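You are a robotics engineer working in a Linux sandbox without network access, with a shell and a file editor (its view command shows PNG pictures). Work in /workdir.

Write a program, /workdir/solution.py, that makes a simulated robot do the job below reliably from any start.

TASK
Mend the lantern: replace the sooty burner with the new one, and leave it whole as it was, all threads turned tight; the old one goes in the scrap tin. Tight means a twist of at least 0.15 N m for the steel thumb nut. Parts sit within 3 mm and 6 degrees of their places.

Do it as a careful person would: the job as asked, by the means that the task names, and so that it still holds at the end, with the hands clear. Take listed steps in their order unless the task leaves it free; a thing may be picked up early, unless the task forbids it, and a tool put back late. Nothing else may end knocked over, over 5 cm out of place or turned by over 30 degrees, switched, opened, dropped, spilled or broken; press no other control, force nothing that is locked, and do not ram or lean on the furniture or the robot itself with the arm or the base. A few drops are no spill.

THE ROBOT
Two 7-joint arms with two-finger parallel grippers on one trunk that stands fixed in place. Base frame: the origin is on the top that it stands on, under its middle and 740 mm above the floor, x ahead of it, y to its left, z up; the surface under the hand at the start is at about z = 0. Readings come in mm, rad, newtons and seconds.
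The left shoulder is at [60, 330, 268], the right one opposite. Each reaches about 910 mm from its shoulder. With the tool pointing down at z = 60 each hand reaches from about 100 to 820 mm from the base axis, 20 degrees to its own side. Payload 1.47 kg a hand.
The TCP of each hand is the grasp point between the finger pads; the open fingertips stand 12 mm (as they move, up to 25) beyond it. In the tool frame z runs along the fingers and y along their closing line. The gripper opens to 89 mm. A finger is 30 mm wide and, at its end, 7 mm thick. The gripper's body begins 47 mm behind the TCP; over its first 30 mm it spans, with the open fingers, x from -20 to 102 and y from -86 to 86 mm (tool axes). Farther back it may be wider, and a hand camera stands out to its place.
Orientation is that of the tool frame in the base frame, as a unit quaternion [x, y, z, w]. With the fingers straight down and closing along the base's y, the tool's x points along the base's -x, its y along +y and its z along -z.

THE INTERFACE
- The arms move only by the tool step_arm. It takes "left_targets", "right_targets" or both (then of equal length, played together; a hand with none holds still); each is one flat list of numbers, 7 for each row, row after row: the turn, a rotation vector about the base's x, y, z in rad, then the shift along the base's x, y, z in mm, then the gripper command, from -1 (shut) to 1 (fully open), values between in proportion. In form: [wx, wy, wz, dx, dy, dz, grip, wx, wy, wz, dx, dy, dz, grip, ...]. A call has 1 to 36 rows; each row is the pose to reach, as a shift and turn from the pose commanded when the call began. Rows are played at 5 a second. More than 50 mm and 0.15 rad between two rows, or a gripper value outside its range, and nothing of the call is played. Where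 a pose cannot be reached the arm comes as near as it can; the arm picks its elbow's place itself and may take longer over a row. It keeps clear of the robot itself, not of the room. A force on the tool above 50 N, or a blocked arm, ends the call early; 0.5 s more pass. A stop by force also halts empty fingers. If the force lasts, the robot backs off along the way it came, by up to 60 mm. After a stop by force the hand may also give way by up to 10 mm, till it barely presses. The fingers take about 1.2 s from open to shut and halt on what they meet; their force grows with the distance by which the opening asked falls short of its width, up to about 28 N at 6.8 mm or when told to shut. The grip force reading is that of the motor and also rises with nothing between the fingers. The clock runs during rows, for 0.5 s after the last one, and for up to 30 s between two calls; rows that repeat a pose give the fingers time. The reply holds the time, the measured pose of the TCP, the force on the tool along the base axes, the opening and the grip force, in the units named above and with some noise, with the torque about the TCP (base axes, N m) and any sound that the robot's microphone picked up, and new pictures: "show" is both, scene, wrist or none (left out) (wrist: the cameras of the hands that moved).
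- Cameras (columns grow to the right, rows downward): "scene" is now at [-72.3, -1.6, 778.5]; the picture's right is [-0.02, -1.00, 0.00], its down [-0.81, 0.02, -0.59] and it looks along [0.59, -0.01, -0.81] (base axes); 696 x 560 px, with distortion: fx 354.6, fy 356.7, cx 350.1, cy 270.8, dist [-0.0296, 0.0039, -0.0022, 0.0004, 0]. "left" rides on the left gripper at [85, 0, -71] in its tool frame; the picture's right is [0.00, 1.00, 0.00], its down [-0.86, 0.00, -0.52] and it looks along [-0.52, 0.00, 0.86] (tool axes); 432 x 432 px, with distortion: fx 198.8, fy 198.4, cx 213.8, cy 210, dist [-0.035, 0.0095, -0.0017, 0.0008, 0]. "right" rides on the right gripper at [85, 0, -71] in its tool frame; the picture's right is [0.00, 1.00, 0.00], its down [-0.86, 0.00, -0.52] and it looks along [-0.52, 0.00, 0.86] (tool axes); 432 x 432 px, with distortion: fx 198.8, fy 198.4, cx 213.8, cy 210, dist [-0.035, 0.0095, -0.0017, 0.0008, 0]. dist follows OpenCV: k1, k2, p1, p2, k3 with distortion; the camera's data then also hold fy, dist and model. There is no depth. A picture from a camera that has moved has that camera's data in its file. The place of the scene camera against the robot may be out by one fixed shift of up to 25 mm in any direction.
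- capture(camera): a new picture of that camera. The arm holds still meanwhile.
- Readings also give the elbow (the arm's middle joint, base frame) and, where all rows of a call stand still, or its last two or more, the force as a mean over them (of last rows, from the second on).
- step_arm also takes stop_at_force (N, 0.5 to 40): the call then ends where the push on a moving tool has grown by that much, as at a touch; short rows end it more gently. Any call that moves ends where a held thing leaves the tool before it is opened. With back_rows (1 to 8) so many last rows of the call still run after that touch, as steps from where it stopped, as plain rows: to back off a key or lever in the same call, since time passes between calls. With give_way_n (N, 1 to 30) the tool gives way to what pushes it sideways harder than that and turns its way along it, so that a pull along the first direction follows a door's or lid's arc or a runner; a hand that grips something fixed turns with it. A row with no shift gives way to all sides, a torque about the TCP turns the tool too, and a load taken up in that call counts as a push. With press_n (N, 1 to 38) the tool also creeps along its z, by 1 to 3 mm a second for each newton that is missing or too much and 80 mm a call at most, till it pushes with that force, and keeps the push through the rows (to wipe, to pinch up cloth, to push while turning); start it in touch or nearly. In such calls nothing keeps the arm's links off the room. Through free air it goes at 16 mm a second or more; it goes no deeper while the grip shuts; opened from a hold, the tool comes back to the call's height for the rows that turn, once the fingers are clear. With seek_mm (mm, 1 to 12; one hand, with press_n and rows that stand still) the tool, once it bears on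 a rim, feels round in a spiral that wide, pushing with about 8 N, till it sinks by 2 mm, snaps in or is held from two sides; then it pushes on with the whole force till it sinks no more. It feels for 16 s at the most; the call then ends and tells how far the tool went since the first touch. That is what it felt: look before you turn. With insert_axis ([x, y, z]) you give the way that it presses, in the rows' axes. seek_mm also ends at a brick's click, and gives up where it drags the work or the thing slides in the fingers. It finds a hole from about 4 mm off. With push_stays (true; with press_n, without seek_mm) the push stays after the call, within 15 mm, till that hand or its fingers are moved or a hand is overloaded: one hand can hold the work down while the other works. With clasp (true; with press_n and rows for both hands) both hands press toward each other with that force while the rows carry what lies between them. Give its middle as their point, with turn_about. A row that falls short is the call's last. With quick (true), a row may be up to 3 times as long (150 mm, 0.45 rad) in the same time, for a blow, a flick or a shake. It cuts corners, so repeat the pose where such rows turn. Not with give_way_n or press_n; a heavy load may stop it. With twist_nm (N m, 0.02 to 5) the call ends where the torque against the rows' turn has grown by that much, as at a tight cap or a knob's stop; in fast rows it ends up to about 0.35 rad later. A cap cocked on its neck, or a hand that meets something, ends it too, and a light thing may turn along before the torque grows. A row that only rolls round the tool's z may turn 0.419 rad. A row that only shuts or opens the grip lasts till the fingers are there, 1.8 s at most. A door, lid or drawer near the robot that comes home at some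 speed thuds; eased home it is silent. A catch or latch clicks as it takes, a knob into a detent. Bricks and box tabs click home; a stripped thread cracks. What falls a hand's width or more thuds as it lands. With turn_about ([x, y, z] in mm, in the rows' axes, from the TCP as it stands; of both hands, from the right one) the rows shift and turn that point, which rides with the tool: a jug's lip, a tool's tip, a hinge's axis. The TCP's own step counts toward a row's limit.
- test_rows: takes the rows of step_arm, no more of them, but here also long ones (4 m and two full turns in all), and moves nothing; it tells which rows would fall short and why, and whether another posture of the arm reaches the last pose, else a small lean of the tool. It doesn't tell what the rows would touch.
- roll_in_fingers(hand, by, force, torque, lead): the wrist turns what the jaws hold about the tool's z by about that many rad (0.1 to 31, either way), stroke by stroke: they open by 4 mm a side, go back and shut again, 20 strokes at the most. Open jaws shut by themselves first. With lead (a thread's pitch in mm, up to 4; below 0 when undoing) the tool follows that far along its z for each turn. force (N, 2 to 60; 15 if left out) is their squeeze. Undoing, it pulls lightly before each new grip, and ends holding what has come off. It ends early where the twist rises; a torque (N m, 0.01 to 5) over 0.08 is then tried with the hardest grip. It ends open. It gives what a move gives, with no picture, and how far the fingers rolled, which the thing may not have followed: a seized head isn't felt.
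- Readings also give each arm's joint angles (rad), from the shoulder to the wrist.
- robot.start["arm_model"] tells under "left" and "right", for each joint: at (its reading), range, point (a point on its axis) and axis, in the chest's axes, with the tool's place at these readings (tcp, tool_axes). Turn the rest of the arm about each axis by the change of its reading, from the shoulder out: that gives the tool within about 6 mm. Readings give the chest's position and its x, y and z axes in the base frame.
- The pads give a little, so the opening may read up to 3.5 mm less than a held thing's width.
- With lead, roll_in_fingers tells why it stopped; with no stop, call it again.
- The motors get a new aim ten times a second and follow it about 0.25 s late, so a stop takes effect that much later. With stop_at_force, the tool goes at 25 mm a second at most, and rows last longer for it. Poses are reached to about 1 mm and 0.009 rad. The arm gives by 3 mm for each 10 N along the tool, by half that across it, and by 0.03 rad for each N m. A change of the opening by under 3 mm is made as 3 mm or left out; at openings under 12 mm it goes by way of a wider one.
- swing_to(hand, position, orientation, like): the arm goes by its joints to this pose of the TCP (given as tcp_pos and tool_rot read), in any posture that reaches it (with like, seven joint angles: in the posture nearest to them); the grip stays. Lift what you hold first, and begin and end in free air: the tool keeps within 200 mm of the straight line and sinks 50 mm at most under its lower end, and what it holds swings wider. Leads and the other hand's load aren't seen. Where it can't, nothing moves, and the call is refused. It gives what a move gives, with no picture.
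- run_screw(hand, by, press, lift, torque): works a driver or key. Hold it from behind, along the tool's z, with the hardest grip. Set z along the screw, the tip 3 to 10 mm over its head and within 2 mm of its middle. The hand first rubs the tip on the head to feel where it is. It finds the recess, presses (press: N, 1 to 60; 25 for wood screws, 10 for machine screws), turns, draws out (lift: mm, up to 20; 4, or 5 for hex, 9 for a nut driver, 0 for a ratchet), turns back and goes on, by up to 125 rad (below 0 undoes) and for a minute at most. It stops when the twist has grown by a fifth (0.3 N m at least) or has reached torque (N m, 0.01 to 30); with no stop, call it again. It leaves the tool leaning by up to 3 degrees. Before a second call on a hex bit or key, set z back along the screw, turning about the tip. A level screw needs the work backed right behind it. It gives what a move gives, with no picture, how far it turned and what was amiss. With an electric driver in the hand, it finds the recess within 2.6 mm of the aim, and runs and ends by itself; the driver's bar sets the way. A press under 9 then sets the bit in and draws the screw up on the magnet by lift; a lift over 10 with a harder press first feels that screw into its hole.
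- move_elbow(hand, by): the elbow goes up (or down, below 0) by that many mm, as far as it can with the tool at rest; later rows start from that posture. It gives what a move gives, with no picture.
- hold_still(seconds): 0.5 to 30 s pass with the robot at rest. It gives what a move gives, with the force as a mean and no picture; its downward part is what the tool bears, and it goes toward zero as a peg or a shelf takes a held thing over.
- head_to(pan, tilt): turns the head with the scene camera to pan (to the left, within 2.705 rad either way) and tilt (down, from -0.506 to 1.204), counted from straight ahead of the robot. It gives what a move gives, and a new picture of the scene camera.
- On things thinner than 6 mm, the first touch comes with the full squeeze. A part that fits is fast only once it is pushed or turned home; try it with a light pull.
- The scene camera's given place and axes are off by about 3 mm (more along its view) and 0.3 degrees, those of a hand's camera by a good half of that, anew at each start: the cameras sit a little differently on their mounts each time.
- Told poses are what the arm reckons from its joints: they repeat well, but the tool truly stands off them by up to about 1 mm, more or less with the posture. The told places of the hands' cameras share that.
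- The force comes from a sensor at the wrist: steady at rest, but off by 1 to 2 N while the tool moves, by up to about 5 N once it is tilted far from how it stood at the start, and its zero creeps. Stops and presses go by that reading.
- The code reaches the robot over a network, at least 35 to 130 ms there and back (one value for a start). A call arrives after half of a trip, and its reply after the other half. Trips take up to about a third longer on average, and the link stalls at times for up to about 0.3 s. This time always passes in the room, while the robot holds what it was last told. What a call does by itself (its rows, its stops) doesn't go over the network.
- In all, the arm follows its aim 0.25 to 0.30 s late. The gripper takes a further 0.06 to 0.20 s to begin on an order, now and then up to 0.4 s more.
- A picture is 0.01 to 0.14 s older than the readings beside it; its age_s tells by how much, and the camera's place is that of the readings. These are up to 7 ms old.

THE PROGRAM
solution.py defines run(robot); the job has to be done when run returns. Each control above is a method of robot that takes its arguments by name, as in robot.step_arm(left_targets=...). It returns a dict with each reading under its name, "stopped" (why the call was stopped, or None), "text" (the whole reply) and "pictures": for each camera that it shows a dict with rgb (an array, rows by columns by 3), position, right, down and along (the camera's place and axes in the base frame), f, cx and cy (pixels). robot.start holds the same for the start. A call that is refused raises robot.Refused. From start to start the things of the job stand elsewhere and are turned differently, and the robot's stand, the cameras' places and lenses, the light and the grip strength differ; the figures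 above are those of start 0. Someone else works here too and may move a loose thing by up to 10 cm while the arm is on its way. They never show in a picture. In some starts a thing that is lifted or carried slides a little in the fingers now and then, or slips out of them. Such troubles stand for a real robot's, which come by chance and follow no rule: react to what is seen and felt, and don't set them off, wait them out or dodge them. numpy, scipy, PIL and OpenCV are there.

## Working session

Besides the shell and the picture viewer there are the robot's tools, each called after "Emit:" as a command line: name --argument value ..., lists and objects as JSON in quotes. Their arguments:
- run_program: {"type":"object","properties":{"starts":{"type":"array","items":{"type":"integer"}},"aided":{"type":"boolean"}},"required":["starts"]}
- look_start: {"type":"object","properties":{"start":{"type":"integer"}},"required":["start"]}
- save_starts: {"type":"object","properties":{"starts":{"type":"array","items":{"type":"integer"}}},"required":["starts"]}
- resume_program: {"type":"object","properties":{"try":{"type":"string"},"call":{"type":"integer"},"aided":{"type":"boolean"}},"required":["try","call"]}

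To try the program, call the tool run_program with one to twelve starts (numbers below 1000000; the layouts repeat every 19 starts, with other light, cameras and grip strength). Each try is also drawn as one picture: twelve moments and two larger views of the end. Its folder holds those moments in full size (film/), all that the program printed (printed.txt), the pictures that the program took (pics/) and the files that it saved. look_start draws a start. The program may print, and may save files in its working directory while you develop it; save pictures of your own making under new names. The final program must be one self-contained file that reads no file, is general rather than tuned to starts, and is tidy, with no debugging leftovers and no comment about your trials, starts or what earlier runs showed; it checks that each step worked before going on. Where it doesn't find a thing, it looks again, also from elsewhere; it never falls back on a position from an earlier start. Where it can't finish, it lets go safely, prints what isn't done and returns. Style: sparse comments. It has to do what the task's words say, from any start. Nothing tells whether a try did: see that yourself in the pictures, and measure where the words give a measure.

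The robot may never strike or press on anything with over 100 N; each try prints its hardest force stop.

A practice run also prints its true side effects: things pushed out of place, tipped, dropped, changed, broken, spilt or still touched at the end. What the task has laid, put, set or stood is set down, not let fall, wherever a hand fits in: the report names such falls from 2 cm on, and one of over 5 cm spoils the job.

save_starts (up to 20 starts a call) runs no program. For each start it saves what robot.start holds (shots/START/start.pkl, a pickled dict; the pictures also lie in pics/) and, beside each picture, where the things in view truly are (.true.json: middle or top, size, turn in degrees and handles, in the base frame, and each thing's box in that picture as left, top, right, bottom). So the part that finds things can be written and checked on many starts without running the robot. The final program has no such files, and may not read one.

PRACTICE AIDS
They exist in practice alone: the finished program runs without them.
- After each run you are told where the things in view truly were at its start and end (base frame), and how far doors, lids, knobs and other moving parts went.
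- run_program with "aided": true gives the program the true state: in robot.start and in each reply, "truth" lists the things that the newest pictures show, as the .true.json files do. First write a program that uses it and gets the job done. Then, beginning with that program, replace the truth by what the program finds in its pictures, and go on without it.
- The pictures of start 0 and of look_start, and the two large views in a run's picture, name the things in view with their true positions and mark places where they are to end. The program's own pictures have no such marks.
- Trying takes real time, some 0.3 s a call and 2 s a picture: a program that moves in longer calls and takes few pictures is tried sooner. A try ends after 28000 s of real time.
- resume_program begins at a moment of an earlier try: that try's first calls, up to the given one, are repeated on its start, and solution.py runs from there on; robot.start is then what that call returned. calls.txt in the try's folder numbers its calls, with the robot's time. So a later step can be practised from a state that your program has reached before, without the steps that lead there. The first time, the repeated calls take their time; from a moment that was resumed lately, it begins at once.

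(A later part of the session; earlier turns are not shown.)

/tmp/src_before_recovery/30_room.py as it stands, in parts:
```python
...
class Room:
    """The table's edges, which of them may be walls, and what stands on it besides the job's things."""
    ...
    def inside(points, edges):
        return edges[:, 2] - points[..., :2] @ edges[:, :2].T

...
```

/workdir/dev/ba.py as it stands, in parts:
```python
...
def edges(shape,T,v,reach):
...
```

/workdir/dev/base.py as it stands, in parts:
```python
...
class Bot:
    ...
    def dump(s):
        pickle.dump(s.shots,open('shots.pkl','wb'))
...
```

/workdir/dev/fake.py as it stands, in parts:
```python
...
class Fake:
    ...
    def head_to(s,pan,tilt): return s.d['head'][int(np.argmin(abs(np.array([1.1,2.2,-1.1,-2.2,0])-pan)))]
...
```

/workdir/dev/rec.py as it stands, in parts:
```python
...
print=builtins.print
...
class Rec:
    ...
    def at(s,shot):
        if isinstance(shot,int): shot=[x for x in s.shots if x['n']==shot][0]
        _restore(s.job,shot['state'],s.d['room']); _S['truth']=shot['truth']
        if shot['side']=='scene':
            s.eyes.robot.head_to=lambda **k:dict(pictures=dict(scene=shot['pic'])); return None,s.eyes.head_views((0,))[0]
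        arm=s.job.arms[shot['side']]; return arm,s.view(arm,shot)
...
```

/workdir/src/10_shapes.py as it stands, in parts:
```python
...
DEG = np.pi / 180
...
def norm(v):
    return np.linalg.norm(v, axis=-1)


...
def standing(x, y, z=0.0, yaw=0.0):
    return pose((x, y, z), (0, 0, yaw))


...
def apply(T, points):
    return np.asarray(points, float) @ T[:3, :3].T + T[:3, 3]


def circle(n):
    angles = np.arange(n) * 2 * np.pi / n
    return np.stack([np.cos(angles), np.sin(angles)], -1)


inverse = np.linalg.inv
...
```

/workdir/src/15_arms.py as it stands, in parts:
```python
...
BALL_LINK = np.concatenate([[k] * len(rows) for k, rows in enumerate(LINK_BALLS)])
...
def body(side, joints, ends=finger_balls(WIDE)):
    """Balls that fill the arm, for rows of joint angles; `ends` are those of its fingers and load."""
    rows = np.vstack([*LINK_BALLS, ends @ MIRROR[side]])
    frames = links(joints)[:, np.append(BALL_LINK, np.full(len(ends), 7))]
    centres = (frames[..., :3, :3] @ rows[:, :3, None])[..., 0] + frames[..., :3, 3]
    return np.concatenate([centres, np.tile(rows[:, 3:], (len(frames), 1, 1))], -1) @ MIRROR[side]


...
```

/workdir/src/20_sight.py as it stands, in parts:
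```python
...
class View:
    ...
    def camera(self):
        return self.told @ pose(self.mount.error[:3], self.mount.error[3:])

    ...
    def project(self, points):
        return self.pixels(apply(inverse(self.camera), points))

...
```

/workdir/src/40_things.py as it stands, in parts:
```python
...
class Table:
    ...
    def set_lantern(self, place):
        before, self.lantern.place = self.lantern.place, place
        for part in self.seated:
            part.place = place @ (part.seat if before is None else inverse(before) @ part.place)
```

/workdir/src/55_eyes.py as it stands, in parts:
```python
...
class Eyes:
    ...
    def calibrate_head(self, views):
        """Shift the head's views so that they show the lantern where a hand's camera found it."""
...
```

```bash
cd /workdir; grep -n -E "STEP|PRINT|FIND|FALLEN|INSEAT|RESCUE|CONFIRM scrap" runs/029_start244/log.txt | cut -c1-260 | head -50; echo; grep -n -E "STEP|PRINT|FIND|FALLEN|INSEAT|RESCUE" runs/029_start230/log.txt | cut -c1-300 | head -80
```

```text
1:STEP find the lantern, the new burner and the scrap tin call 0 t 0 cpu 1
17:  FIND lantern True (597.2 87.4 0.0 y173.7 t0.0) q0.95[1.2, -0.1, 0.0] q0.19[-2.2, -4.0, 0.0] err(2.2 -0.6 0.0 y1) truetilt 0
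23:  FIND new burner True (391.5 50.6 0.0 y-159.9 t0.0) q0.83[-0.5, 0.6, 0.0] err(0.7 2.3 0.0 y2) truetilt 0
30:  FIND scrap tin True (593.5 -168.0 -0.0 y75.0 t0.0) q0.84[0.7, 0.6, -0.0] q0.89[0.5, -1.0, -0.0] err(234.5 -65.0 -0.0 y-113) truetilt None
32:STEP bring the lantern within easy reach call 26 t 50.6 cpu 9
33:STEP take off the first thumb nut call 26 t 50.6 cpu 10
139:STEP take off the second thumb nut call 122 t 242.5 cpu 24
230:STEP take off the hood call 205 t 398.6 cpu 27
257:STEP take off the globe call 227 t 429.2 cpu 30
284:STEP put the sooty burner in the scrap tin call 249 t 462.3 cpu 34
313:  FIND scrap tin False (593.5 -168.0 -0.0 y75.0 t0.0) q0.35[-0.7, 3.6, -0.0] q0.45[1.0, -0.2, -0.0] q0.42[1.2, -0.4, -0.0] err(234.5 -65.0 -0.0 y-113) truetilt None
314:  CONFIRM scrap tin  (593.5 -168.0 -0.0 y75.0 t0.0) q0.08[0.1, 0.0, -0.0] q0.35[-0.7, 3.6, -0.0] q0.45[1.0, -0.2, -0.0] q0.42[1.2, -0.4, -0.0] err(234.5 -65.0 -0.0 y-113) truetilt None
315:PRINT While trying to put the sooty burner in the scrap tin: the scrap tin is not where it was
323:  FIND scrap tin True (361.5 -103.9 0.0 y-172.0 t0.0) q0.59[0.1, -0.6, 0.0] q0.93[0.5, -1.9, 0.0] q0.46[-0.0, 0.6, 0.0] q0.64[-0.3, 0.5, -0.0] err(2.5 -0.9 0.0 y-0) truetilt None
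338:  RESCUE sooty burner (589.8 -118.9 -0.0 y53.6 t0.0) ('left', '(589.8 -118.9 24.2 y-60.9 t180.0)', '(590.0 -50.0 24.2 y-90.0 t180.0)', '(590.0 -50.0 0.0 y24.5 t0.0)', [0.62, 0.87, 0.0, 1.36, 0.0, 0.92, -0.95])
363:  RESCUE sooty burner (590.9 -51.0 0.0 y24.5 t0.0) ('left', '(590.9 -51.0 24.2 y-82.1 t180.0)', '(590.0 -120.0 24.2 y45.0 t180.0)', '(590.0 -120.0 0.0 y151.6 t0.0)', [0.7, 1.06, 0.0, 1.01, 0.0, 1.08, 1.49])
385:  RESCUE sooty burner (591.4 -120.1 0.0 y151.8 t0.0) ('left', '(591.4 -120.1 24.2 y20.4 t180.0)', '(590.0 -50.0 24.2 y-90.0 t180.0)', '(590.0 -50.0 0.0 y41.3 t0.0)', [0.62, 0.87, 0.0, 1.36, 0.0, 0.92, -0.95])
392:PRINT While trying to put the sooty burner in the scrap tin: the left hand met something
395:  RESCUE sooty burner (591.4 -119.8 0.0 y152.4 t0.0) ('left', '(591.4 -119.8 24.2 y24.5 t180.0)', '(590.0 -50.0 24.2 y-90.0 t180.0)', '(590.0 -50.0 0.0 y37.9 t0.0)', [0.62, 0.87, 0.0, 1.36, 0.0, 0.92, -0.95])
402:PRINT While trying to put the sooty burner in the scrap tin: the left hand met something
405:  RESCUE sooty burner (591.3 -120.1 0.0 y152.3 t0.0) ('left', '(591.3 -120.1 24.2 y44.7 t180.0)', '(555.0 -50.0 24.2 y45.0 t180.0)', '(555.0 -50.0 0.0 y152.6 t0.0)', [0.65, 0.77, 0.0, 1.53, 0.0, 0.84, 1.44])
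427:  RESCUE sooty burner (556.3 -49.4 0.0 y152.4 t0.0) ('left', '(556.3 -49.4 24.2 y29.7 t180.0)', '(590.0 -120.0 24.2 y45.0 t180.0)', '(590.0 -120.0 0.0 y167.7 t0.0)', [0.7, 1.06, 0.0, 1.01, 0.0, 1.08, 1.49])
449:  RESCUE sooty burner (591.2 -120.9 0.0 y168.0 t0.0) ('left', '(591.2 -120.9 24.2 y41.0 t180.0)', '(555.0 -50.0 24.2 y45.0 t180.0)', '(555.0 -50.0 0.0 y172.0 t0.0)', [0.65, 0.77, 0.0, 1.53, 0.0, 0.84, 1.44])
471:  RESCUE sooty burner (555.9 -50.3 0.0 y172.3 t0.0) ('left', '(555.9 -50.3 24.2 y-61.3 t180.0)', '(625.0 -50.0 24.2 y-90.0 t180.0)', '(625.0 -50.0 0.0 y143.6 t0.0)', [0.59, 0.98, 0.0, 1.14, 0.0, 1.01, -0.98])
493:  RESCUE sooty burner (626.3 -51.6 0.0 y144.6 t0.0) ('left', '(626.3 -51.6 24.2 y-93.0 t180.0)', '(555.0 -50.0 24.2 y-90.0 t180.0)', '(555.0 -50.0 0.0 y147.6 t0.0)', [0.65, 0.77, 0.0, 1.53, 0.0, 0.84, -0.92])
515:  RESCUE sooty burner (555.9 -51.9 0.0 y149.1 t0.0) ('left', '(555.9 -51.9 24.2 y-97.8 t180.0)', '(625.0 -50.0 24.2 y-90.0 t180.0)', '(625.0 -50.0 0.0 y156.9 t0.0)', [0.59, 0.98, 0.0, 1.14, 0.0, 1.01, -0.98])
537:  RESCUE sooty burner (626.2 -50.6 0.0 y158.1 t0.0) ('left', '(626.2 -50.6 24.2 y-76.1 t180.0)', '(555.0 -50.0 24.2 y-90.0 t180.0)', '(555.0 -50.0 0.0 y144.2 t0.0)', [0.65, 0.77, 0.0, 1.53, 0.0, 0.84, -0.92])
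559:  RESCUE sooty burner (555.6 -51.3 0.0 y145.8 t0.0) ('left', '(555.6 -51.3 24.2 y-93.9 t180.0)', '(625.0 -50.0 24.2 y-90.0 t180.0)', '(625.0 -50.0 0.0 y149.7 t0.0)', [0.59, 0.98, 0.0, 1.14, 0.0, 1.01, -0.98])
581:  RESCUE sooty burner (625.9 -51.8 0.0 y150.6 t0.0) ('left', '(625.9 -51.8 24.2 y-89.8 t180.0)', '(555.0 -50.0 24.2 y-90.0 t180.0)', '(555.0 -50.0 0.0 y150.4 t0.0)', [0.65, 0.77, 0.0, 1.53, 0.0, 0.84, -0.92])
603:  RESCUE sooty burner (555.7 -51.2 0.0 y151.4 t0.0) ('left', '(555.7 -51.2 24.2 y-77.9 t180.0)', '(625.0 -50.0 24.2 y-90.0 t180.0)', '(625.0 -50.0 0.0 y139.3 t0.0)', [0.59, 0.98, 0.0, 1.14, 0.0, 1.01, -0.98])
625:PRINT While trying to put the sooty burner in the scrap tin: neither hand can move the sooty burner
626:  RESCUE sooty burner (625.8 -51.4 0.0 y140.1 t0.0) ('left', '(625.8 -51.4 24.2 y-88.5 t180.0)', '(555.0 -50.0 24.2 y-90.0 t180.0)', '(555.0 -50.0 0.0 y138.6 t0.0)', [0.65, 0.77, 0.0, 1.53, 0.0, 0.84, -0.92])
648:  RESCUE sooty burner (556.0 -50.7 0.0 y139.6 t0.0) ('left', '(556.0 -50.7 24.2 y-99.3 t180.0)', '(625.0 -50.0 24.2 y-90.0 t180.0)', '(625.0 -50.0 0.0 y148.9 t0.0)', [0.59, 0.98, 0.0, 1.14, 0.0, 1.01, -0.98])
670:  RESCUE sooty burner (626.0 -51.0 0.0 y149.4 t0.0) ('left', '(626.0 -51.0 24.2 y-95.9 t180.0)', '(555.0 -50.0 24.2 y-90.0 t180.0)', '(555.0 -50.0 0.0 y155.3 t0.0)', [0.65, 0.77, 0.0, 1.53, 0.0, 0.84, -0.92])
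692:  RESCUE sooty burner (555.9 -51.2 0.0 y156.2 t0.0) ('left', '(555.9 -51.2 24.2 y-87.2 t180.0)', '(625.0 -50.0 24.2 y-90.0 t180.0)', '(625.0 -50.0 0.0 y153.4 t0.0)', [0.59, 0.98, 0.0, 1.14, 0.0, 1.01, -0.98])
714:  RESCUE sooty burner (626.6 -51.1 0.0 y154.3 t0.0) ('left', '(626.6 -51.1 24.2 y-85.6 t180.0)', '(555.0 -50.0 24.2 y-90.0 t180.0)', '(555.0 -50.0 0.0 y149.9 t0.0)', [0.65, 0.77, 0.0, 1.53, 0.0, 0.84, -0.92])
736:  RESCUE sooty burner (555.9 -51.5 0.0 y150.9 t0.0) ('left', '(555.9 -51.5 24.2 y-93.4 t180.0)', '(625.0 -50.0 24.2 y-90.0 t180.0)', '(625.0 -50.0 0.0 y154.2 t0.0)', [0.59, 0.98, 0.0, 1.14, 0.0, 1.01, -0.98])
758:  RESCUE sooty burner (626.5 -51.1 0.0 y155.6 t0.0) ('left', '(626.5 -51.1 24.2 y-79.8 t180.0)', '(555.0 -50.0 24.2 y-90.0 t180.0)', '(555.0 -50.0 0.0 y145.4 t0.0)', [0.65, 0.77, 0.0, 1.53, 0.0, 0.84, -0.92])
780:  RESCUE sooty burner (556.5 -51.3 0.0 y147.0 t0.0) ('left', '(556.5 -51.3 24.2 y-75.3 t180.0)', '(625.0 -50.0 24.2 y-90.0 t180.0)', '(625.0 -50.0 0.0 y132.2 t0.0)', [0.59, 0.98, 0.0, 1.14, 0.0, 1.01, -0.98])
802:  RESCUE sooty burner (625.8 -51.6 0.0 y133.0 t0.0) ('left', '(625.8 -51.6 24.2 y-108.5 t180.0)', '(555.0 -50.0 24.2 y-90.0 t180.0)', '(555.0 -50.0 0.0 y151.5 t0.0)', [0.65, 0.77, 0.0, 1.53, 0.0, 0.84, -0.92])
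824:  RESCUE sooty burner (556.0 -51.4 0.0 y152.9 t0.0) ('left', '(556.0 -51.4 24.2 y-86.7 t180.0)', '(625.0 -50.0 24.2 y-90.0 t180.0)', '(625.0 -50.0 0.0 y149.5 t0.0)', [0.59, 0.98, 0.0, 1.14, 0.0, 1.01, -0.98])
846:PRINT While trying to put the sooty burner in the scrap tin: neither hand can move the sooty burner
847:  RESCUE sooty burner (626.0 -50.9 0.0 y150.3 t0.0) ('left', '(626.0 -50.9 24.2 y-95.2 t180.0)', '(555.0 -50.0 24.2 y-90.0 t180.0)', '(555.0 -50.0 0.0 y155.5 t0.0)', [0.65, 0.77, 0.0, 1.53, 0.0, 0.84, -0.92])
869:  RESCUE sooty burner (556.0 -50.8 0.0 y156.3 t0.0) ('left', '(556.0 -50.8 24.2 y-90.1 t180.0)', '(625.0 -50.0 24.2 y-90.0 t180.0)', '(625.0 -50.0 0.0 y156.4 t0.0)', [0.59, 0.98, 0.0, 1.14, 0.0, 1.01, -0.98])
891:  RESCUE sooty burner (626.2 -51.3 0.0 y157.9 t0.0) ('left', '(626.2 -51.3 24.2 y-75.7 t180.0)', '(555.0 -50.0 24.2 y-90.0 t180.0)', '(555.0 -50.0 0.0 y143.6 t0.0)', [0.65, 0.77, 0.0, 1.53, 0.0, 0.84, -0.92])
913:  RESCUE sooty burner (555.8 -51.6 0.0 y144.7 t0.0) ('left', '(555.8 -51.6 24.2 y-100.4 t180.0)', '(625.0 -50.0 24.2 y-90.0 t180.0)', '(625.0 -50.0 0.0 y155.1 t0.0)', [0.59, 0.98, 0.0, 1.14, 0.0, 1.01, -0.98])
935:  RESCUE sooty burner (626.2 -51.5 0.0 y156.1 t0.0) ('left', '(626.2 -51.5 24.2 y-83.0 t180.0)', '(555.0 -50.0 24.2 y-90.0 t180.0)', '(555.0 -50.0 0.0 y149.1 t0.0)', [0.65, 0.77, 0.0, 1.53, 0.0, 0.84, -0.92])
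957:  RESCUE sooty burner (556.2 -51.8 0.0 y149.6 t0.0) ('left', '(556.2 -51.8 24.2 y-100.0 t180.0)', '(625.0 -50.0 24.2 y-90.0 t180.0)', '(625.0 -50.0 0.0 y159.6 t0.0)', [0.59, 0.98, 0.0, 1.14, 0.0, 1.01, -0.98])
979:  RESCUE sooty burner (626.1 -51.4 0.0 y161.3 t0.0) ('left', '(626.1 -51.4 24.2 y-102.3 t180.0)', '(555.0 -50.0 24.2 y-90.0 t180.0)', '(555.0 -50.0 0.0 y173.6 t0.0)', [0.65, 0.77, 0.0, 1.53, 0.0, 0.84, -0.92])
1001:  RESCUE sooty burner (555.9 -50.8 0.0 y173.7 t0.0) ('left', '(555.9 -50.8 24.2 y-92.1 t180.0)', '(625.0 -50.0 24.2 y-90.0 t180.0)', '(625.0 -50.0 0.0 y175.8 t0.0)', [0.59, 0.98, 0.0, 1.14, 0.0, 1.01, -0.98])

1:STEP find the lantern, the new burner and the scrap tin call 0 t 0 cpu 1
16:  FIND lantern True (682.9 32.1 -0.0 y-130.8 t0.0) q0.97[-0.1, 0.1, -0.0] q0.17[0.8, -0.1, -0.0] q0.21[-1.2, 0.4, 0.0] err(-1.1 0.1 -0.0 y0) truetilt 0
20:  FIND new burner True (449.8 -37.0 0.0 y-132.2 t0.0) q0.91[-0.2, 0.0, 0.0] err(0.5 0.2 0.0 y2) truetilt 0
24:  FIND scrap tin True (295.1 104.3 -0.0 y149.0 t0.0) q0.91[-1.4, 1.3, -0.0] err(-1.9 1.3 -0.0 y0) truetilt None
26:STEP bring the lantern within easy reach call 20 t 39.4 cpu 9
44:STEP take off the first thumb nut call 35 t 66.3 cpu 12
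149:STEP take off the second thumb nut call 130 t 252.2 cpu 16
240:STEP take off the hood call 213 t 420.0 cpu 19
267:STEP take off the globe call 235 t 454.1 cpu 22
293:STEP put the sooty burner in the scrap tin call 256 t 484.4 cpu 25
322:STEP fit the new burner call 279 t 523.7 cpu 28
353:STEP fit the globe call 302 t 557.8 cpu 30
384:STEP fit the hood call 325 t 588.2 cpu 31
399:PRINT While trying to fit the hood: the hood slipped out of the fingers
404:  FIND hood False (465.0 -70.4 234.9 y-113.8 t1.5)  err(-58.0 -39.4 281.9 y11) truetilt 126
408:  FIND hood False (465.0 -70.4 234.9 y-113.8 t1.5)  err(-58.0 -39.4 281.9 y11) truetilt 126
414:  FIND hood False (465.0 -70.4 234.9 y-113.8 t1.5)  err(-58.0 -39.4 281.9 y11) truetilt 126
426:  FALLEN hood False (535.0 -35.0 0.0 y-113.8 t0.0) 3 [0.22, 0.19, 0.22, 0.19, 0.23, 0.19, 0.25, 0.15, 0.17, 0.15, 0.27, 0.18, 0.29, 0.16, 0.23, 0.19] err(12.0 -4.0 47.0 y11) truetilt 126
427:  FALLEN hood False (810.0 -210.0 0.0 y-113.8 t0.0) 3 [0.17, 0.19, 0.17, 0.16, 0.08, 0.11, 0.03, 0.17, 0.18, 0.11, 0.03, 0.2, 0.06, 0.16, 0.02, 0.23] err(287.0 -179.0 47.0 y11) truetilt 126
439:  FIND hood False (810.0 -210.0 0.0 y-113.8 t0.0)  err(287.0 -179.0 47.0 y11) truetilt 126
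443:  FIND hood False (810.0 -210.0 0.0 y-113.8 t0.0)  err(287.0 -179.0 47.0 y11) truetilt 126
447:  FIND hood False (810.0 -210.0 0.0 y-113.8 t0.0)  err(287.0 -179.0 47.0 y11) truetilt 126
455:  FIND hood False (810.0 -210.0 0.0 y-113.8 t0.0)  err(287.0 -179.0 47.0 y11) truetilt 126
461:  FIND hood False (810.0 -210.0 0.0 y-113.8 t0.0)  err(287.0 -179.0 47.0 y11) truetilt 126
466:  FIND hood False (810.0 -210.0 0.0 y-113.8 t0.0)  err(287.0 -179.0 47.0 y11) truetilt 126
471:  FIND hood False (810.0 -210.0 0.0 y-113.8 t0.0)  err(287.0 -179.0 47.0 y11) truetilt 126
476:  FIND hood False (810.0 -210.0 0.0 y-113.8 t0.0)  err(287.0 -179.0 47.0 y11) truetilt 126
480:  FIND hood False (810.0 -210.0 0.0 y-113.8 t0.0)  err(287.0 -179.0 47.0 y11) truetilt 126
484:  FIND hood False (810.0 -210.0 0.0 y-113.8 t0.0)  err(287.0 -179.0 47.0 y11) truetilt 126
497:  FALLEN hood False (-85.0 115.0 0.0 y-113.8 t0.0) 3 [0.14, 0.16, 0.14, 0.15, 0.13, 0.1, 0.18, 0.23, 0.12, 0.11, 0.13, 0.16, 0.13, 0.11, 0.15, 0.22] err(-608.0 146.0 47.0 y11) truetilt 126
503:  FIND hood False (-85.0 115.0 0.0 y-113.8 t0.0)  err(-608.0 146.0 47.0 y11) truetilt 126
507:  FIND hood False (-85.0 115.0 0.0 y-113.8 t0.0)  err(-608.0 146.0 47.0 y11) truetilt 126
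511:  FIND hood False (-85.0 115.0 0.0 y-113.8 t0.0)  err(-608.0 146.0 47.0 y11) truetilt 126
515:  FIND hood False (-85.0 115.0 0.0 y-113.8 t0.0)  err(-608.0 146.0 47.0 y11) truetilt 126
523:  FIND hood False (-85.0 115.0 0.0 y-113.8 t0.0)  err(-608.0 146.0 47.0 y11) truetilt 126
527:  FIND hood False (-85.0 115.0 0.0 y-113.8 t0.0)  err(-608.0 146.0 47.0 y11) truetilt 126
538:PRINT While trying to fit the hood: there is no free way for the left arm
546:  FIND hood False (-80.0 -215.0 0.0 y-113.8 t0.0)  err(-603.0 -184.0 47.0 y11) truetilt 126
558:PRINT While trying to fit the hood: there is no free way for the left arm
564:  FIND hood False (-80.0 -215.0 0.0 y-113.8 t0.0)  err(-603.0 -184.0 47.0 y11) truetilt 126
572:PRINT While trying to fit the hood: there is no free way for the left arm
582:  FIND hood False (-80.0 -215.0 0.0 y-113.8 t0.0)  err(-603.0 -184.0 47.0 y11) truetilt 126
589:PRINT While trying to fit the hood: there is no free way for the right arm
598:  FIND hood False (-80.0 -215.0 0.0 y-113.8 t0.0)  err(-603.0 -184.0 47.0 y11) truetilt 126
607:PRINT While trying to fit the hood: stopped (right hand): the arm was blocked (forearm on something outside); the commanded pose is now the measured one
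617:  FIND hood False (-80.0 -215.0 0.0 y-113.8 t0.0)  err(-603.0 -184.0 47.0 y11) truetilt 126
626:PRINT While trying to fit the hood: stopped (right hand): the arm was blocked; the commanded pose is now the measured one
628:PRINT Not done: fit the hood; fit the first thumb nut; fit the second thumb nut; stand the lantern where it stood; move the hands clear
```

```bash
cd /workdir/dev; cat mont.py; sed -n '/def overlay/,/def fmt/p' lib.py; sed -n '/def survey/,$p' lib.py; cat > w2.py <<'E'
from rec import *
from PIL import Image
R=Rec('029_start243'); R.at(R.shots[-1]); room=R.T.room; print(R.eyes.head_shift)
ims=[]
for sh in R.shots:
    if sh['side']=='scene' and sh['n'] in (4,5,10):
        _,v=R.at(sh); im=v.rgb.astype(np.uint8).copy()
        for e in room.edges:
            n=e[:2]; t=np.array([-n[1],n[0]])
            for z,c in ((0,(255,0,0)),(520,(0,255,0))):
                P=np.array([(*(n*e[2]+t*s),z) for s in np.linspace(-1000,1000,200)]); L=apply(inverse(v.camera),P); px=v.project(P)[L[:,2]>0.4*norm(L)]
                for p in px: cv2.circle(im,tuple(int(x) for x in p),1,c,-1)
        ims.append(im)
Image.fromarray(np.hstack(ims[:2])).save('/tmp/a.png')
E
python w2.py; grep HEAD /workdir/runs/029_*/log.txt
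```

```text
import sys,cv2,numpy as np
def mont(files,out,cols=3,scale=1.0):
    ims=[cv2.imread(f) if isinstance(f,str) else f for f in files]
    ims=[cv2.resize(i,None,fx=scale,fy=scale,interpolation=cv2.INTER_AREA if scale<1 else cv2.INTER_CUBIC) for i in ims]
    h=max(i.shape[0] for i in ims);w=max(i.shape[1] for i in ims)
    rows=(len(ims)+cols-1)//cols
    M=np.zeros((rows*h,cols*w,3),np.uint8)
    for k,i in enumerate(ims):
        M[k//cols*h:k//cols*h+i.shape[0],k%cols*w:k%cols*w+i.shape[1]]=i
        if isinstance(files[k],str): cv2.putText(M,files[k][-34:],(k%cols*w+3,k//cols*h+12),0,0.4,(0,255,255),1)
    cv2.imwrite(out,M)
if __name__=='__main__':
    mont(sys.argv[4:],sys.argv[1],int(sys.argv[2]),float(sys.argv[3]))
def overlay(shape,T,v,size=480,pad=12,text='',res=True):
    o=Outline(shape,T,v); px=v.project(apply(T,o.points))
    if len(px)==0: px=v.project(T[None,:3,3]); res=False
    c=(px.min(0)+px.max(0))/2; half=(px.max(0)-px.min(0)).max()/2+pad; k=size/2/half
    M=np.array([[k,0,size/2-k*c[0]],[0,k,size/2-k*c[1]]])
    im=cv2.warpAffine(((v.rgb[...,::-1]/255)**0.75*255).astype(np.uint8),M,(size,size),flags=cv2.INTER_CUBIC)
    if res:
        off,cl=o.offsets(T,1.5)
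        for p,f,q in zip(px,off,cl):
            cv2.circle(im,tuple(np.round(M@[*p,1]).astype(int)),1,(0,255,0) if abs(f)<1.2 and q>0.5 else (0,0,255),-1)
    cv2.putText(im,text,(3,13),0,0.45,(0,255,255)); return im
def fmt(T): return f'({T[0,3]:.1f} {T[1,3]:.1f} {T[2,3]:.1f} y{yaw_of(T)/DEG:.1f} t{tilt_of(T)/DEG:.1f})'
def survey(i):
    d=load(f'0{23 if i<10 else 24}_start{i}'); s=d['start']; V=[]
    Q={h:np.array(s[h+'_joint angles']) for h in HANDS}; B={h:body(h,Q[h])[0] for h in HANDS}; m=Mount(12,0.005)
    for r in d['head']:
        v=View(r['pictures']['scene'],m); v.blank(np.vstack([B['left'],B['right'],TRUNK[:-3]])); V.append(v)
    for h in HANDS:
        v=mkview(s['pictures'][h],Mount(1.5,0.003),89); v.blank(np.vstack([B[h][BALL_LINK<6],B[OTHER[h]],TRUNK])); V.append(v)
    tr={t['name']:t for r in d['head']+[s] for t in r['truth']}
    return V,Q,tr
[0. 0. 0.]
/workdir/runs/029_start228/log.txt:  HEAD [-18.  -8. -11.]
/workdir/runs/029_start230/log.txt:  HEAD [-4.  0. -5.]
/workdir/runs/029_start231/log.txt:  HEAD [0. 0. 0.]
/workdir/runs/029_start235/log.txt:  HEAD [-7. -6. -2.]
/workdir/runs/029_start236/log.txt:  HEAD [-8. -4. -5.]
/workdir/runs/029_start237/log.txt:  HEAD [-9. -8. -8.]
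/workdir/runs/029_start239/log.txt:  HEAD [-6.  8. -8.]
/workdir/runs/029_start242/log.txt:  HEAD [-0. -5. -4.]
/workdir/runs/029_start244/log.txt:  HEAD [-11.  -6. -16.]
/workdir/runs/029_start245/log.txt:  HEAD [-11.  -6.  -6.]
/workdir/runs/029_start246/log.txt:  HEAD [-6.  2. -2.]
```

View /tmp/a.png

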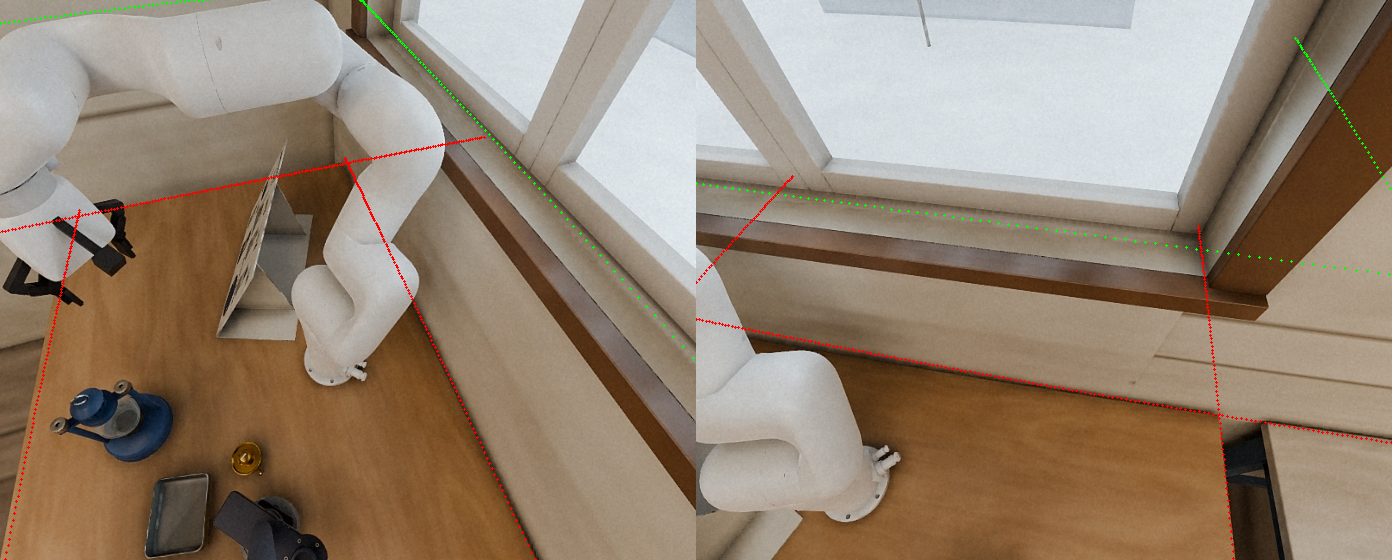

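```bash
cd /workdir/dev; cat > w3.py <<'E'
from rec import *
R=Rec('029_start243')
V={sh['n']:R.at(sh)[1] for sh in R.shots if sh['side']=='scene'}
R.at(R.shots[-1]); R.T.set_lantern(standing(345,-16,0,65*DEG)); R.eyes.calibrate_head(list(V.values())); print(R.eyes.head_shift)
room=Room(list(V.values()),R.job.start_balls); print(room.edges)
e=room.edges[2]; n=e[:2]
def ray(v,px):
    K=np.array([[v.focal[0],0,v.centre[0]],[0,v.focal[1],v.centre[1]],[0,0,1]])
    p=cv2.undistortPoints(np.array([[px]],float),K,np.array(v.dist,float))[0,0]
    d=v.camera[:3,:3]@[*p,1]; c=v.camera[:3,3]
    return (e[2]-c[:2]@n,c[2]),(-d[:2]@n/-d[2])
for k,pts in ((4,[(470,160),(560,272),(690,438)]),(5,[(704-696,215),(1000-696,258),(1200-696,287)])):
    for p in pts: print(k,p,ray(V[k],p))
for q in ([0.511, -0.59, -0.206, 2.133, -0.105, 1.58, -1.213],[0.204, -0.648, 0.007, 2.281, 0.005, 1.51, 0.209],[1.452, -0.75, 0.03, 2.491, 0.023, 1.403, 1.473],[1.309, -0.738, 0.028, 2.423, 0.024, 1.456, 1.26],[1.096, -0.716, -0.051, 2.309, -0.023, 1.55, 0.977]):
    b=body('right',np.array(q))[0][:len(BALL_LINK)][(BALL_LINK>=2)&(BALL_LINK<5)]; print(q[:2],np.c_[Room.inside(b,e[None])[:,0]-b[:,3],b[:,2]].round().astype(int).tolist())
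E
python w3.py; sed -n '594,628p' /workdir/runs/029_start230/log.txt | cut -c1-290
```

```text
[  5.62  -5.54 -17.  ]
[[  0.72   0.69 475.  ]
 [ -0.69   0.72 425.  ]
 [ -0.72  -0.69 430.  ]
 [  0.69  -0.72 960.  ]]
4 (470, 160) ((np.float64(289.6121992388532), np.float64(761.1970555226952)), np.float64(-0.9430867698149012))
4 (560, 272) ((np.float64(289.6121992388532), np.float64(761.1970555226952)), np.float64(-0.941062199355893))
4 (690, 438) ((np.float64(289.6121992388532), np.float64(761.1970555226952)), np.float64(-0.9374806446595797))
5 (8, 215) ((np.float64(229.08188369530683), np.float64(761.1970555226952)), np.float64(-0.7359989467066681))
5 (304, 258) ((np.float64(229.08188369530683), np.float64(761.1970555226952)), np.float64(-0.7344492056374959))
5 (504, 287) ((np.float64(229.08188369530683), np.float64(761.1970555226952)), np.float64(-0.7313900559624557))
[0.511, -0.59] [[209, 268], [190, 298], [171, 329], [152, 359], [138, 372], [126, 376], [103, 413], [79, 451], [70, 489], [72, 540], [59, 535], [84, 565], [108, 595], [146, 609], [184, 613], [221, 616], [259, 620]]
[0.204, -0.648] [[228, 268], [210, 297], [193, 326], [175, 356], [151, 368], [130, 372], [108, 408], [85, 443], [76, 482], [78, 533], [59, 533], [85, 562], [111, 590], [152, 598], [188, 598], [224, 598], [261, 598]]
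[1.452, -0.75] [[152, 268], [131, 295], [110, 322], [89, 348], [108, 359], [127, 363], [104, 396], [81, 429], [69, 467], [66, 518], [100, 519], [128, 544], [155, 568], [160, 573], [185, 569], [209, 564], [234, 560]]
[1.309, -0.738] [[159, 268], [137, 295], [115, 322], [92, 349], [106, 360], [121, 364], [96, 397], [70, 431], [58, 469], [55, 520], [84, 521], [114, 547], [143, 574], [153, 580], [182, 578], [211, 576], [240, 574]]
[1.096, -0.716] [[172, 268], [148, 296], [125, 323], [101, 351], [107, 362], [115, 366], [88, 400], [60, 434], [49, 472], [48, 523], [66, 522], [96, 551], [127, 580], [147, 591], [181, 592], [216, 594], [251, 596]]
503 929.3 swing l like=[1.68, -0.24, 0.0, 1.79, 0.0, 1.58, -0.94] osition=[17.1, -67.69, 400.0] -> [15.8, -67.8, 399.7] y-149.9 F [-0.4, 0.2, 0.0] T 0.0 w 88.8 [1.632, -0.23, 0.042, 1.787, 0.007, 1.59, -0.942] 
504 931.2 swing l like=[1.68, 0.06, 0.0, 1.79, 0.0, 1.29, -0.94] osition=[6.6, -165.0, 290.0] -> [6.4, -165.2, 290.3] y-149.9 F [-0.1, 0.0, -0.2] T 0.01 w 88.8 [1.607, 0.065, 0.072, 1.784, -0.003, 1.293, -0.935] 
505 932.0 step_ l targets=1 -> [6.4, -165.2, 290.4] y-149.9 F [0.1, 0.0, -0.2] T 0.01 w 88.8  
506 capture {'camera': 'left'}
  FIND hood False (-80.0 -215.0 0.0 y-113.8 t0.0)  err(-603.0 -184.0 47.0 y11) truetilt 126
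507 936.7 swing l like=[1.59, -0.24, 0.07, 1.79, 0.02, 1.58, -0.94] osition=[17.47, -67.73, 400.0] -> [17.4, -67.7, 398.7] y-148.9 F [-0.2, 0.1, -0.3] T 0.01 w 88.8 [1.574, -0.237, 0.087, 1.798, 0.017, 1.581, -0.939] 
508 938.3 swing l like=[0.94, -0.69, 0.07, 1.73, 0.05, 2.1, -0.94] osition=[141.44, 158.34, 520.0] -> [141.3, 158.3, 519.1] y-112.0 F [0.1, 0.0, 0.0] T 0.01 w 88.8 [0.93, -0.693, 0.075, 1.737, 0.058, 2.091, -0.939] 
509 940.5 swing l like=[0.4, -0.77, 0.07, 1.91, 0.06, 2.0, -0.94] osition=[219.16, 226.22, 480.0] -> [219.0, 226.4, 480.0] y-80.6 F [0.1, 0.3, -0.4] T 0.01 w 88.8 [0.408, -0.777, 0.066, 1.916, 0.051, 1.997, -0.929] 
510 941.8 swing l like=[-0.06, -0.77, 0.03, 2.06, 0.03, 1.85, -0.46] osition=[277.73, 326.95, 437.18] -> [277.6, 327.6, 436.7] y-25.0 F [-0.2, 0.0, -0.5] T 0.01 w 88.8 [-0.047, -0.773, 0.024, 2.065, 0.023, 1.848, -0.457] 
511 943.2 swing l like=[-0.52, -0.77, 0.0, 2.21, 0.0, 1.7, 0.0] osition=[267.85, 450.0, 390.0] -> [268.2, 450.1, 390.1] y30.1 F [-0.2, 0.4, -0.2] T 0.01 w 88.8 [-0.532, -0.768, 0.002, 2.208, 0.005, 1.7, -0.005] 
512 961.8 swing r like=[0.52, -0.31, 0.0, 1.87, 0.0, 1.58, -0.0] osition=[388.62, -140.22, 395.74] -> [389.8, -141.7, 395.9] y30.2 F [0.8, 0.0, 0.5] T -0.01 w 88.8 [0.51, -0.304, 0.007, 1.868, 0.002, 1.581, -0.009] 
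513 962.8 swing r like=[0.0, -0.51, 0.0, 2.05, 0.0, 1.6, 0.0] osition=[380.0, -330.0, 390.0] -> [391.0, -149.4, 395.0] y28.6 F [0.7, 0.3, 0.8] T -0.01 w 88.8 [0.499, -0.309, 0.0, 1.874, -0.002, 1.585, 0.002] stopped (right hand): the arm was blocked (forearm on something outside); the comm
   >> the right forearm leant on something, up to 23 N
PRINT While trying to fit the hood: stopped (right hand): the arm was blocked (forearm on something outside); the commanded pose is now the measured one
514 975.8 swing r like=[1.05, -0.11, 0.0, 1.7, 0.0, 1.55, 0.0] osition=[280.0, 51.05, 390.0] -> [279.9, 51.4, 390.1] y60.0 F [0.6, 0.6, 0.8] T -0.01 w 88.8 [1.056, -0.103, -0.005, 1.689, -0.005, 1.56, 0.003] 
   >> the right forearm leant on something, up to 6 N
515 981.4 swing l like=[0.02, -0.77, 0.0, 2.06, 0.0, 1.85, -0.47] osition=[278.3, 324.3, 436.75] -> [278.3, 324.2, 436.9] y-28.2 F [-0.1, 0.4, -0.4] T 0.01 w 88.8 [0.016, -0.766, 0.005, 2.059, 0.003, 1.85, -0.473] 
516 982.9 swing l like=[0.58, -0.77, 0.0, 1.91, 0.0, 2.0, -0.94] osition=[219.37, 226.55, 480.0] -> [219.1, 226.4, 480.3] y-87.2 F [0.2, 0.4, -0.3] T 0.01 w 88.8 [0.579, -0.773, 0.0, 1.916, 0.0, 1.993, -0.944] 
517 984.3 swing l like=[1.13, -0.68, 0.0, 1.73, 0.0, 2.09, -0.94] osition=[141.61, 158.42, 519.86] -> [141.1, 158.5, 520.2] y-118.7 F [0.0, 0.3, -0.3] T 0.01 w 88.8 [1.145, -0.684, -0.002, 1.731, -0.009, 2.093, -0.934] 
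518 986.5 swing l like=[1.68, -0.24, 0.0, 1.79, 0.0, 1.58, -0.94] osition=[17.1, -67.69, 400.0] -> [17.8, -67.2, 400.5] y-150.1 F [0.0, 0.2, -0.3] T 0.01 w 88.8 [1.625, -0.237, 0.044, 1.792, 0.01, 1.587, -0.951] 
519 987.7 swing l like=[1.68, 0.06, 0.0, 1.79, 0.0, 1.29, -0.94] osition=[6.6, -165.0, 290.0] -> [7.3, -164.5, 289.5] y-150.1 F [-0.1, 0.3, -0.5] T 0.01 w 88.8 [1.602, 0.07, 0.077, 1.78, -0.005, 1.3, -0.939] 
520 988.5 step_ l targets=1 -> [7.6, -164.6, 290.1] y-150.1 F [-0.1, 0.3, -0.4] T 0.01 w 88.8  
521 capture {'camera': 'left'}
  FIND hood False (-80.0 -215.0 0.0 y-113.8 t0.0)  err(-603.0 -184.0 47.0 y11) truetilt 126
522 992.7 swing l like=[1.58, -0.24, 0.08, 1.79, 0.02, 1.58, -0.94] osition=[17.82, -67.77, 400.0] -> [18.1, -67.8, 401.6] y-149.1 F [0.0, 0.6, 0.1] T 0.01 w 88.8 [1.567, -0.243, 0.087, 1.796, 0.026, 1.58, -0.949] 
523 995.0 swing l like=[0.93, -0.69, 0.08, 1.73, 0.06, 2.1, -0.94] osition=[141.57, 158.4, 520.0] -> [141.2, 157.7, 520.3] y-112.2 F [0.1, 0.5, 0.2] T 0.01 w 88.8 [0.92, -0.684, 0.084, 1.726, 0.056, 2.1, -0.942] 
524 996.4 swing l like=[0.38, -0.77, 0.08, 1.91, 0.06, 2.0, -0.94] osition=[219.22, 226.32, 480.0] -> [219.8, 226.1, 480.0] y-79.9 F [0.1, 0.4, -0.3] T 0.0 w 88.8 [0.394, -0.775, 0.072, 1.916, 0.056, 1.995, -0.927] 
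525 997.9 swing l like=[-0.06, -0.77, 0.04, 2.06, 0.03, 1.85, -0.46] osition=[278.2, 327.02, 437.01] -> [278.2, 326.9, 436.8] y-24.6 F [0.1, 0.4, -0.2] T 0.01 w 88.8 [-0.052, -0.768, 0.031, 2.061, 0.021, 1.848, -0.452] 
526 999.3 swing l like=[-0.52, -0.77, 0.0, 2.21, 0.0, 1.7, 0.0] osition=[267.85, 450.0, 390.0] -> [267.6, 449.8, 389.7] y30.1 F [0.1, 0.3, -0.4] T 0.01 w 88.8 [-0.525, -0.766, 0.0, 2.208, 0.002, 1.702, 0.0] 
527 1018.0 swing r like=[0.53, -0.3, -0.0, 1.87, -0.0, 1.58, 0.0] osition=[388.75, -140.14, 395.9] -> [388.9, -139.3, 396.2] y30.0 F [0.4, 0.3, 0.7] T -0.01 w 88.8 [0.517, -0.302, 0.009, 1.868, 0.0, 1.58, 0.002] 
528 1019.9 swing r like=[0.0, -0.51, 0.0, 2.05, 0.0, 1.6, 0.0] osition=[380.0, -330.0, 390.0] -> [390.6, -148.7, 394.6] y28.5 F [0.7, 0.4, 0.6] T -0.01 w 88.8 [0.375, -0.312, 0.101, 1.878, 0.028, 1.581, -0.024] stopped (right hand): the arm was blocked; the commanded pose is now the measur
   >> the right forearm leant on something, up to 22 N
PRINT While trying to fit the hood: stopped (right hand): the arm was blocked; the commanded pose is now the measured one
529 1021.1 swing r like=[0.0, -0.51, 0.0, 2.05, 0.0, 1.6, 0.0] osition=[380.0, -330.0, 390.0] -> [379.4, -329.8, 390.0] y-0.1 F [0.7, 0.3, 0.7] T -0.01 w 88.8 [0.005, -0.506, -0.005, 2.049, 0.002, 1.6, 0.002] 
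PRINT Not done: fit the hood; fit the first thumb nut; fit the second thumb nut; stand the lantern where it stood; move the hands clear
```

View /workdir/runs/029_start230/film.png

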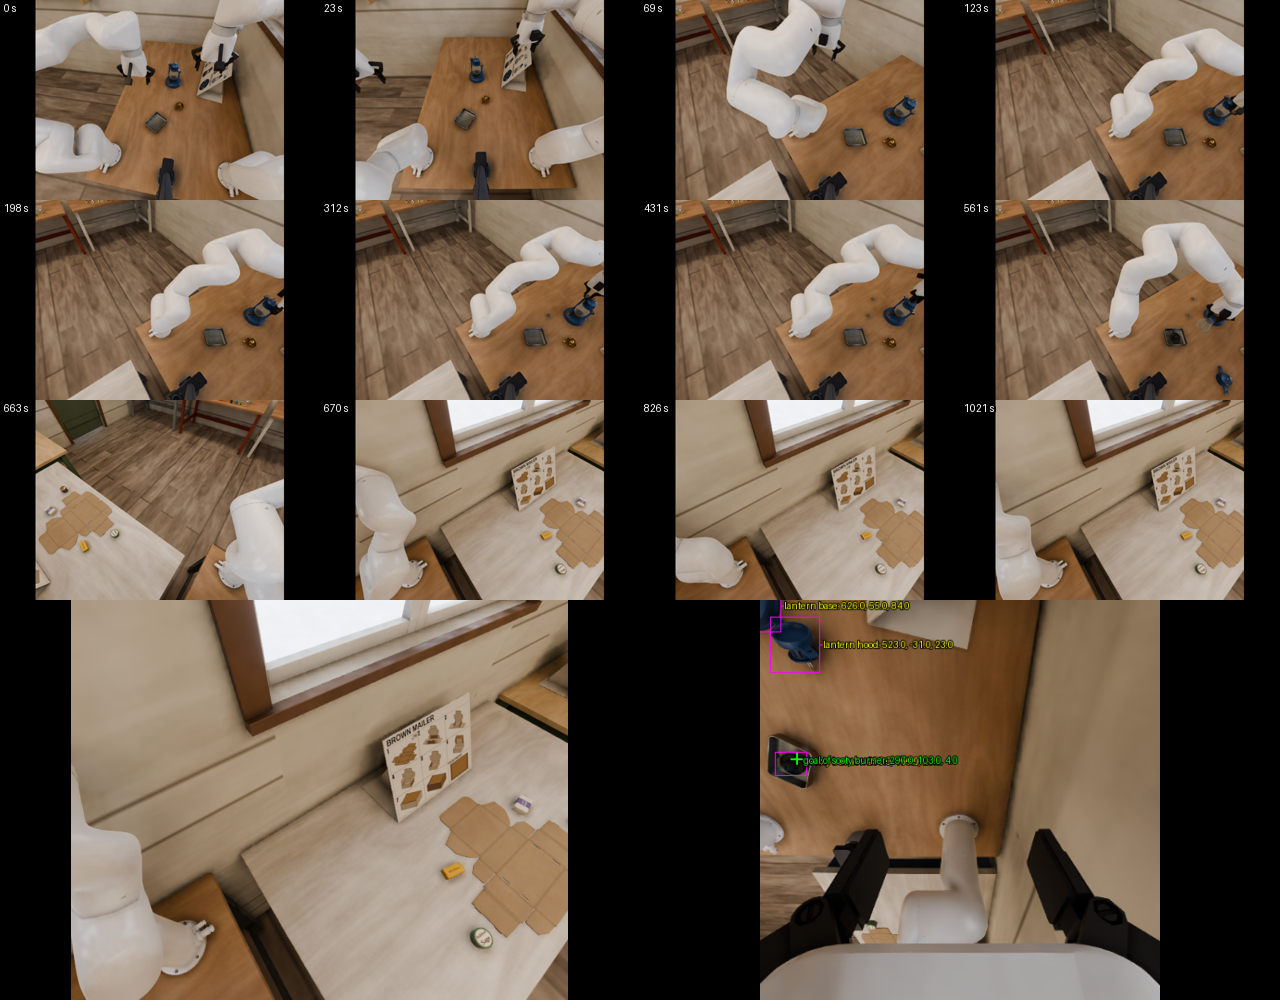

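```bash
cd /workdir; cat > solution.py <<'E'
import pickle
def run(robot):
    P=[robot.head_to(pan=p,tilt=0.15)['pictures']['scene'] for p in (2.4,1.2,0,-1.2,-2.4)]
    pickle.dump(dict(P=P,start=robot.start),open('level.pkl','wb'))
E
```

```text
(no output)
```

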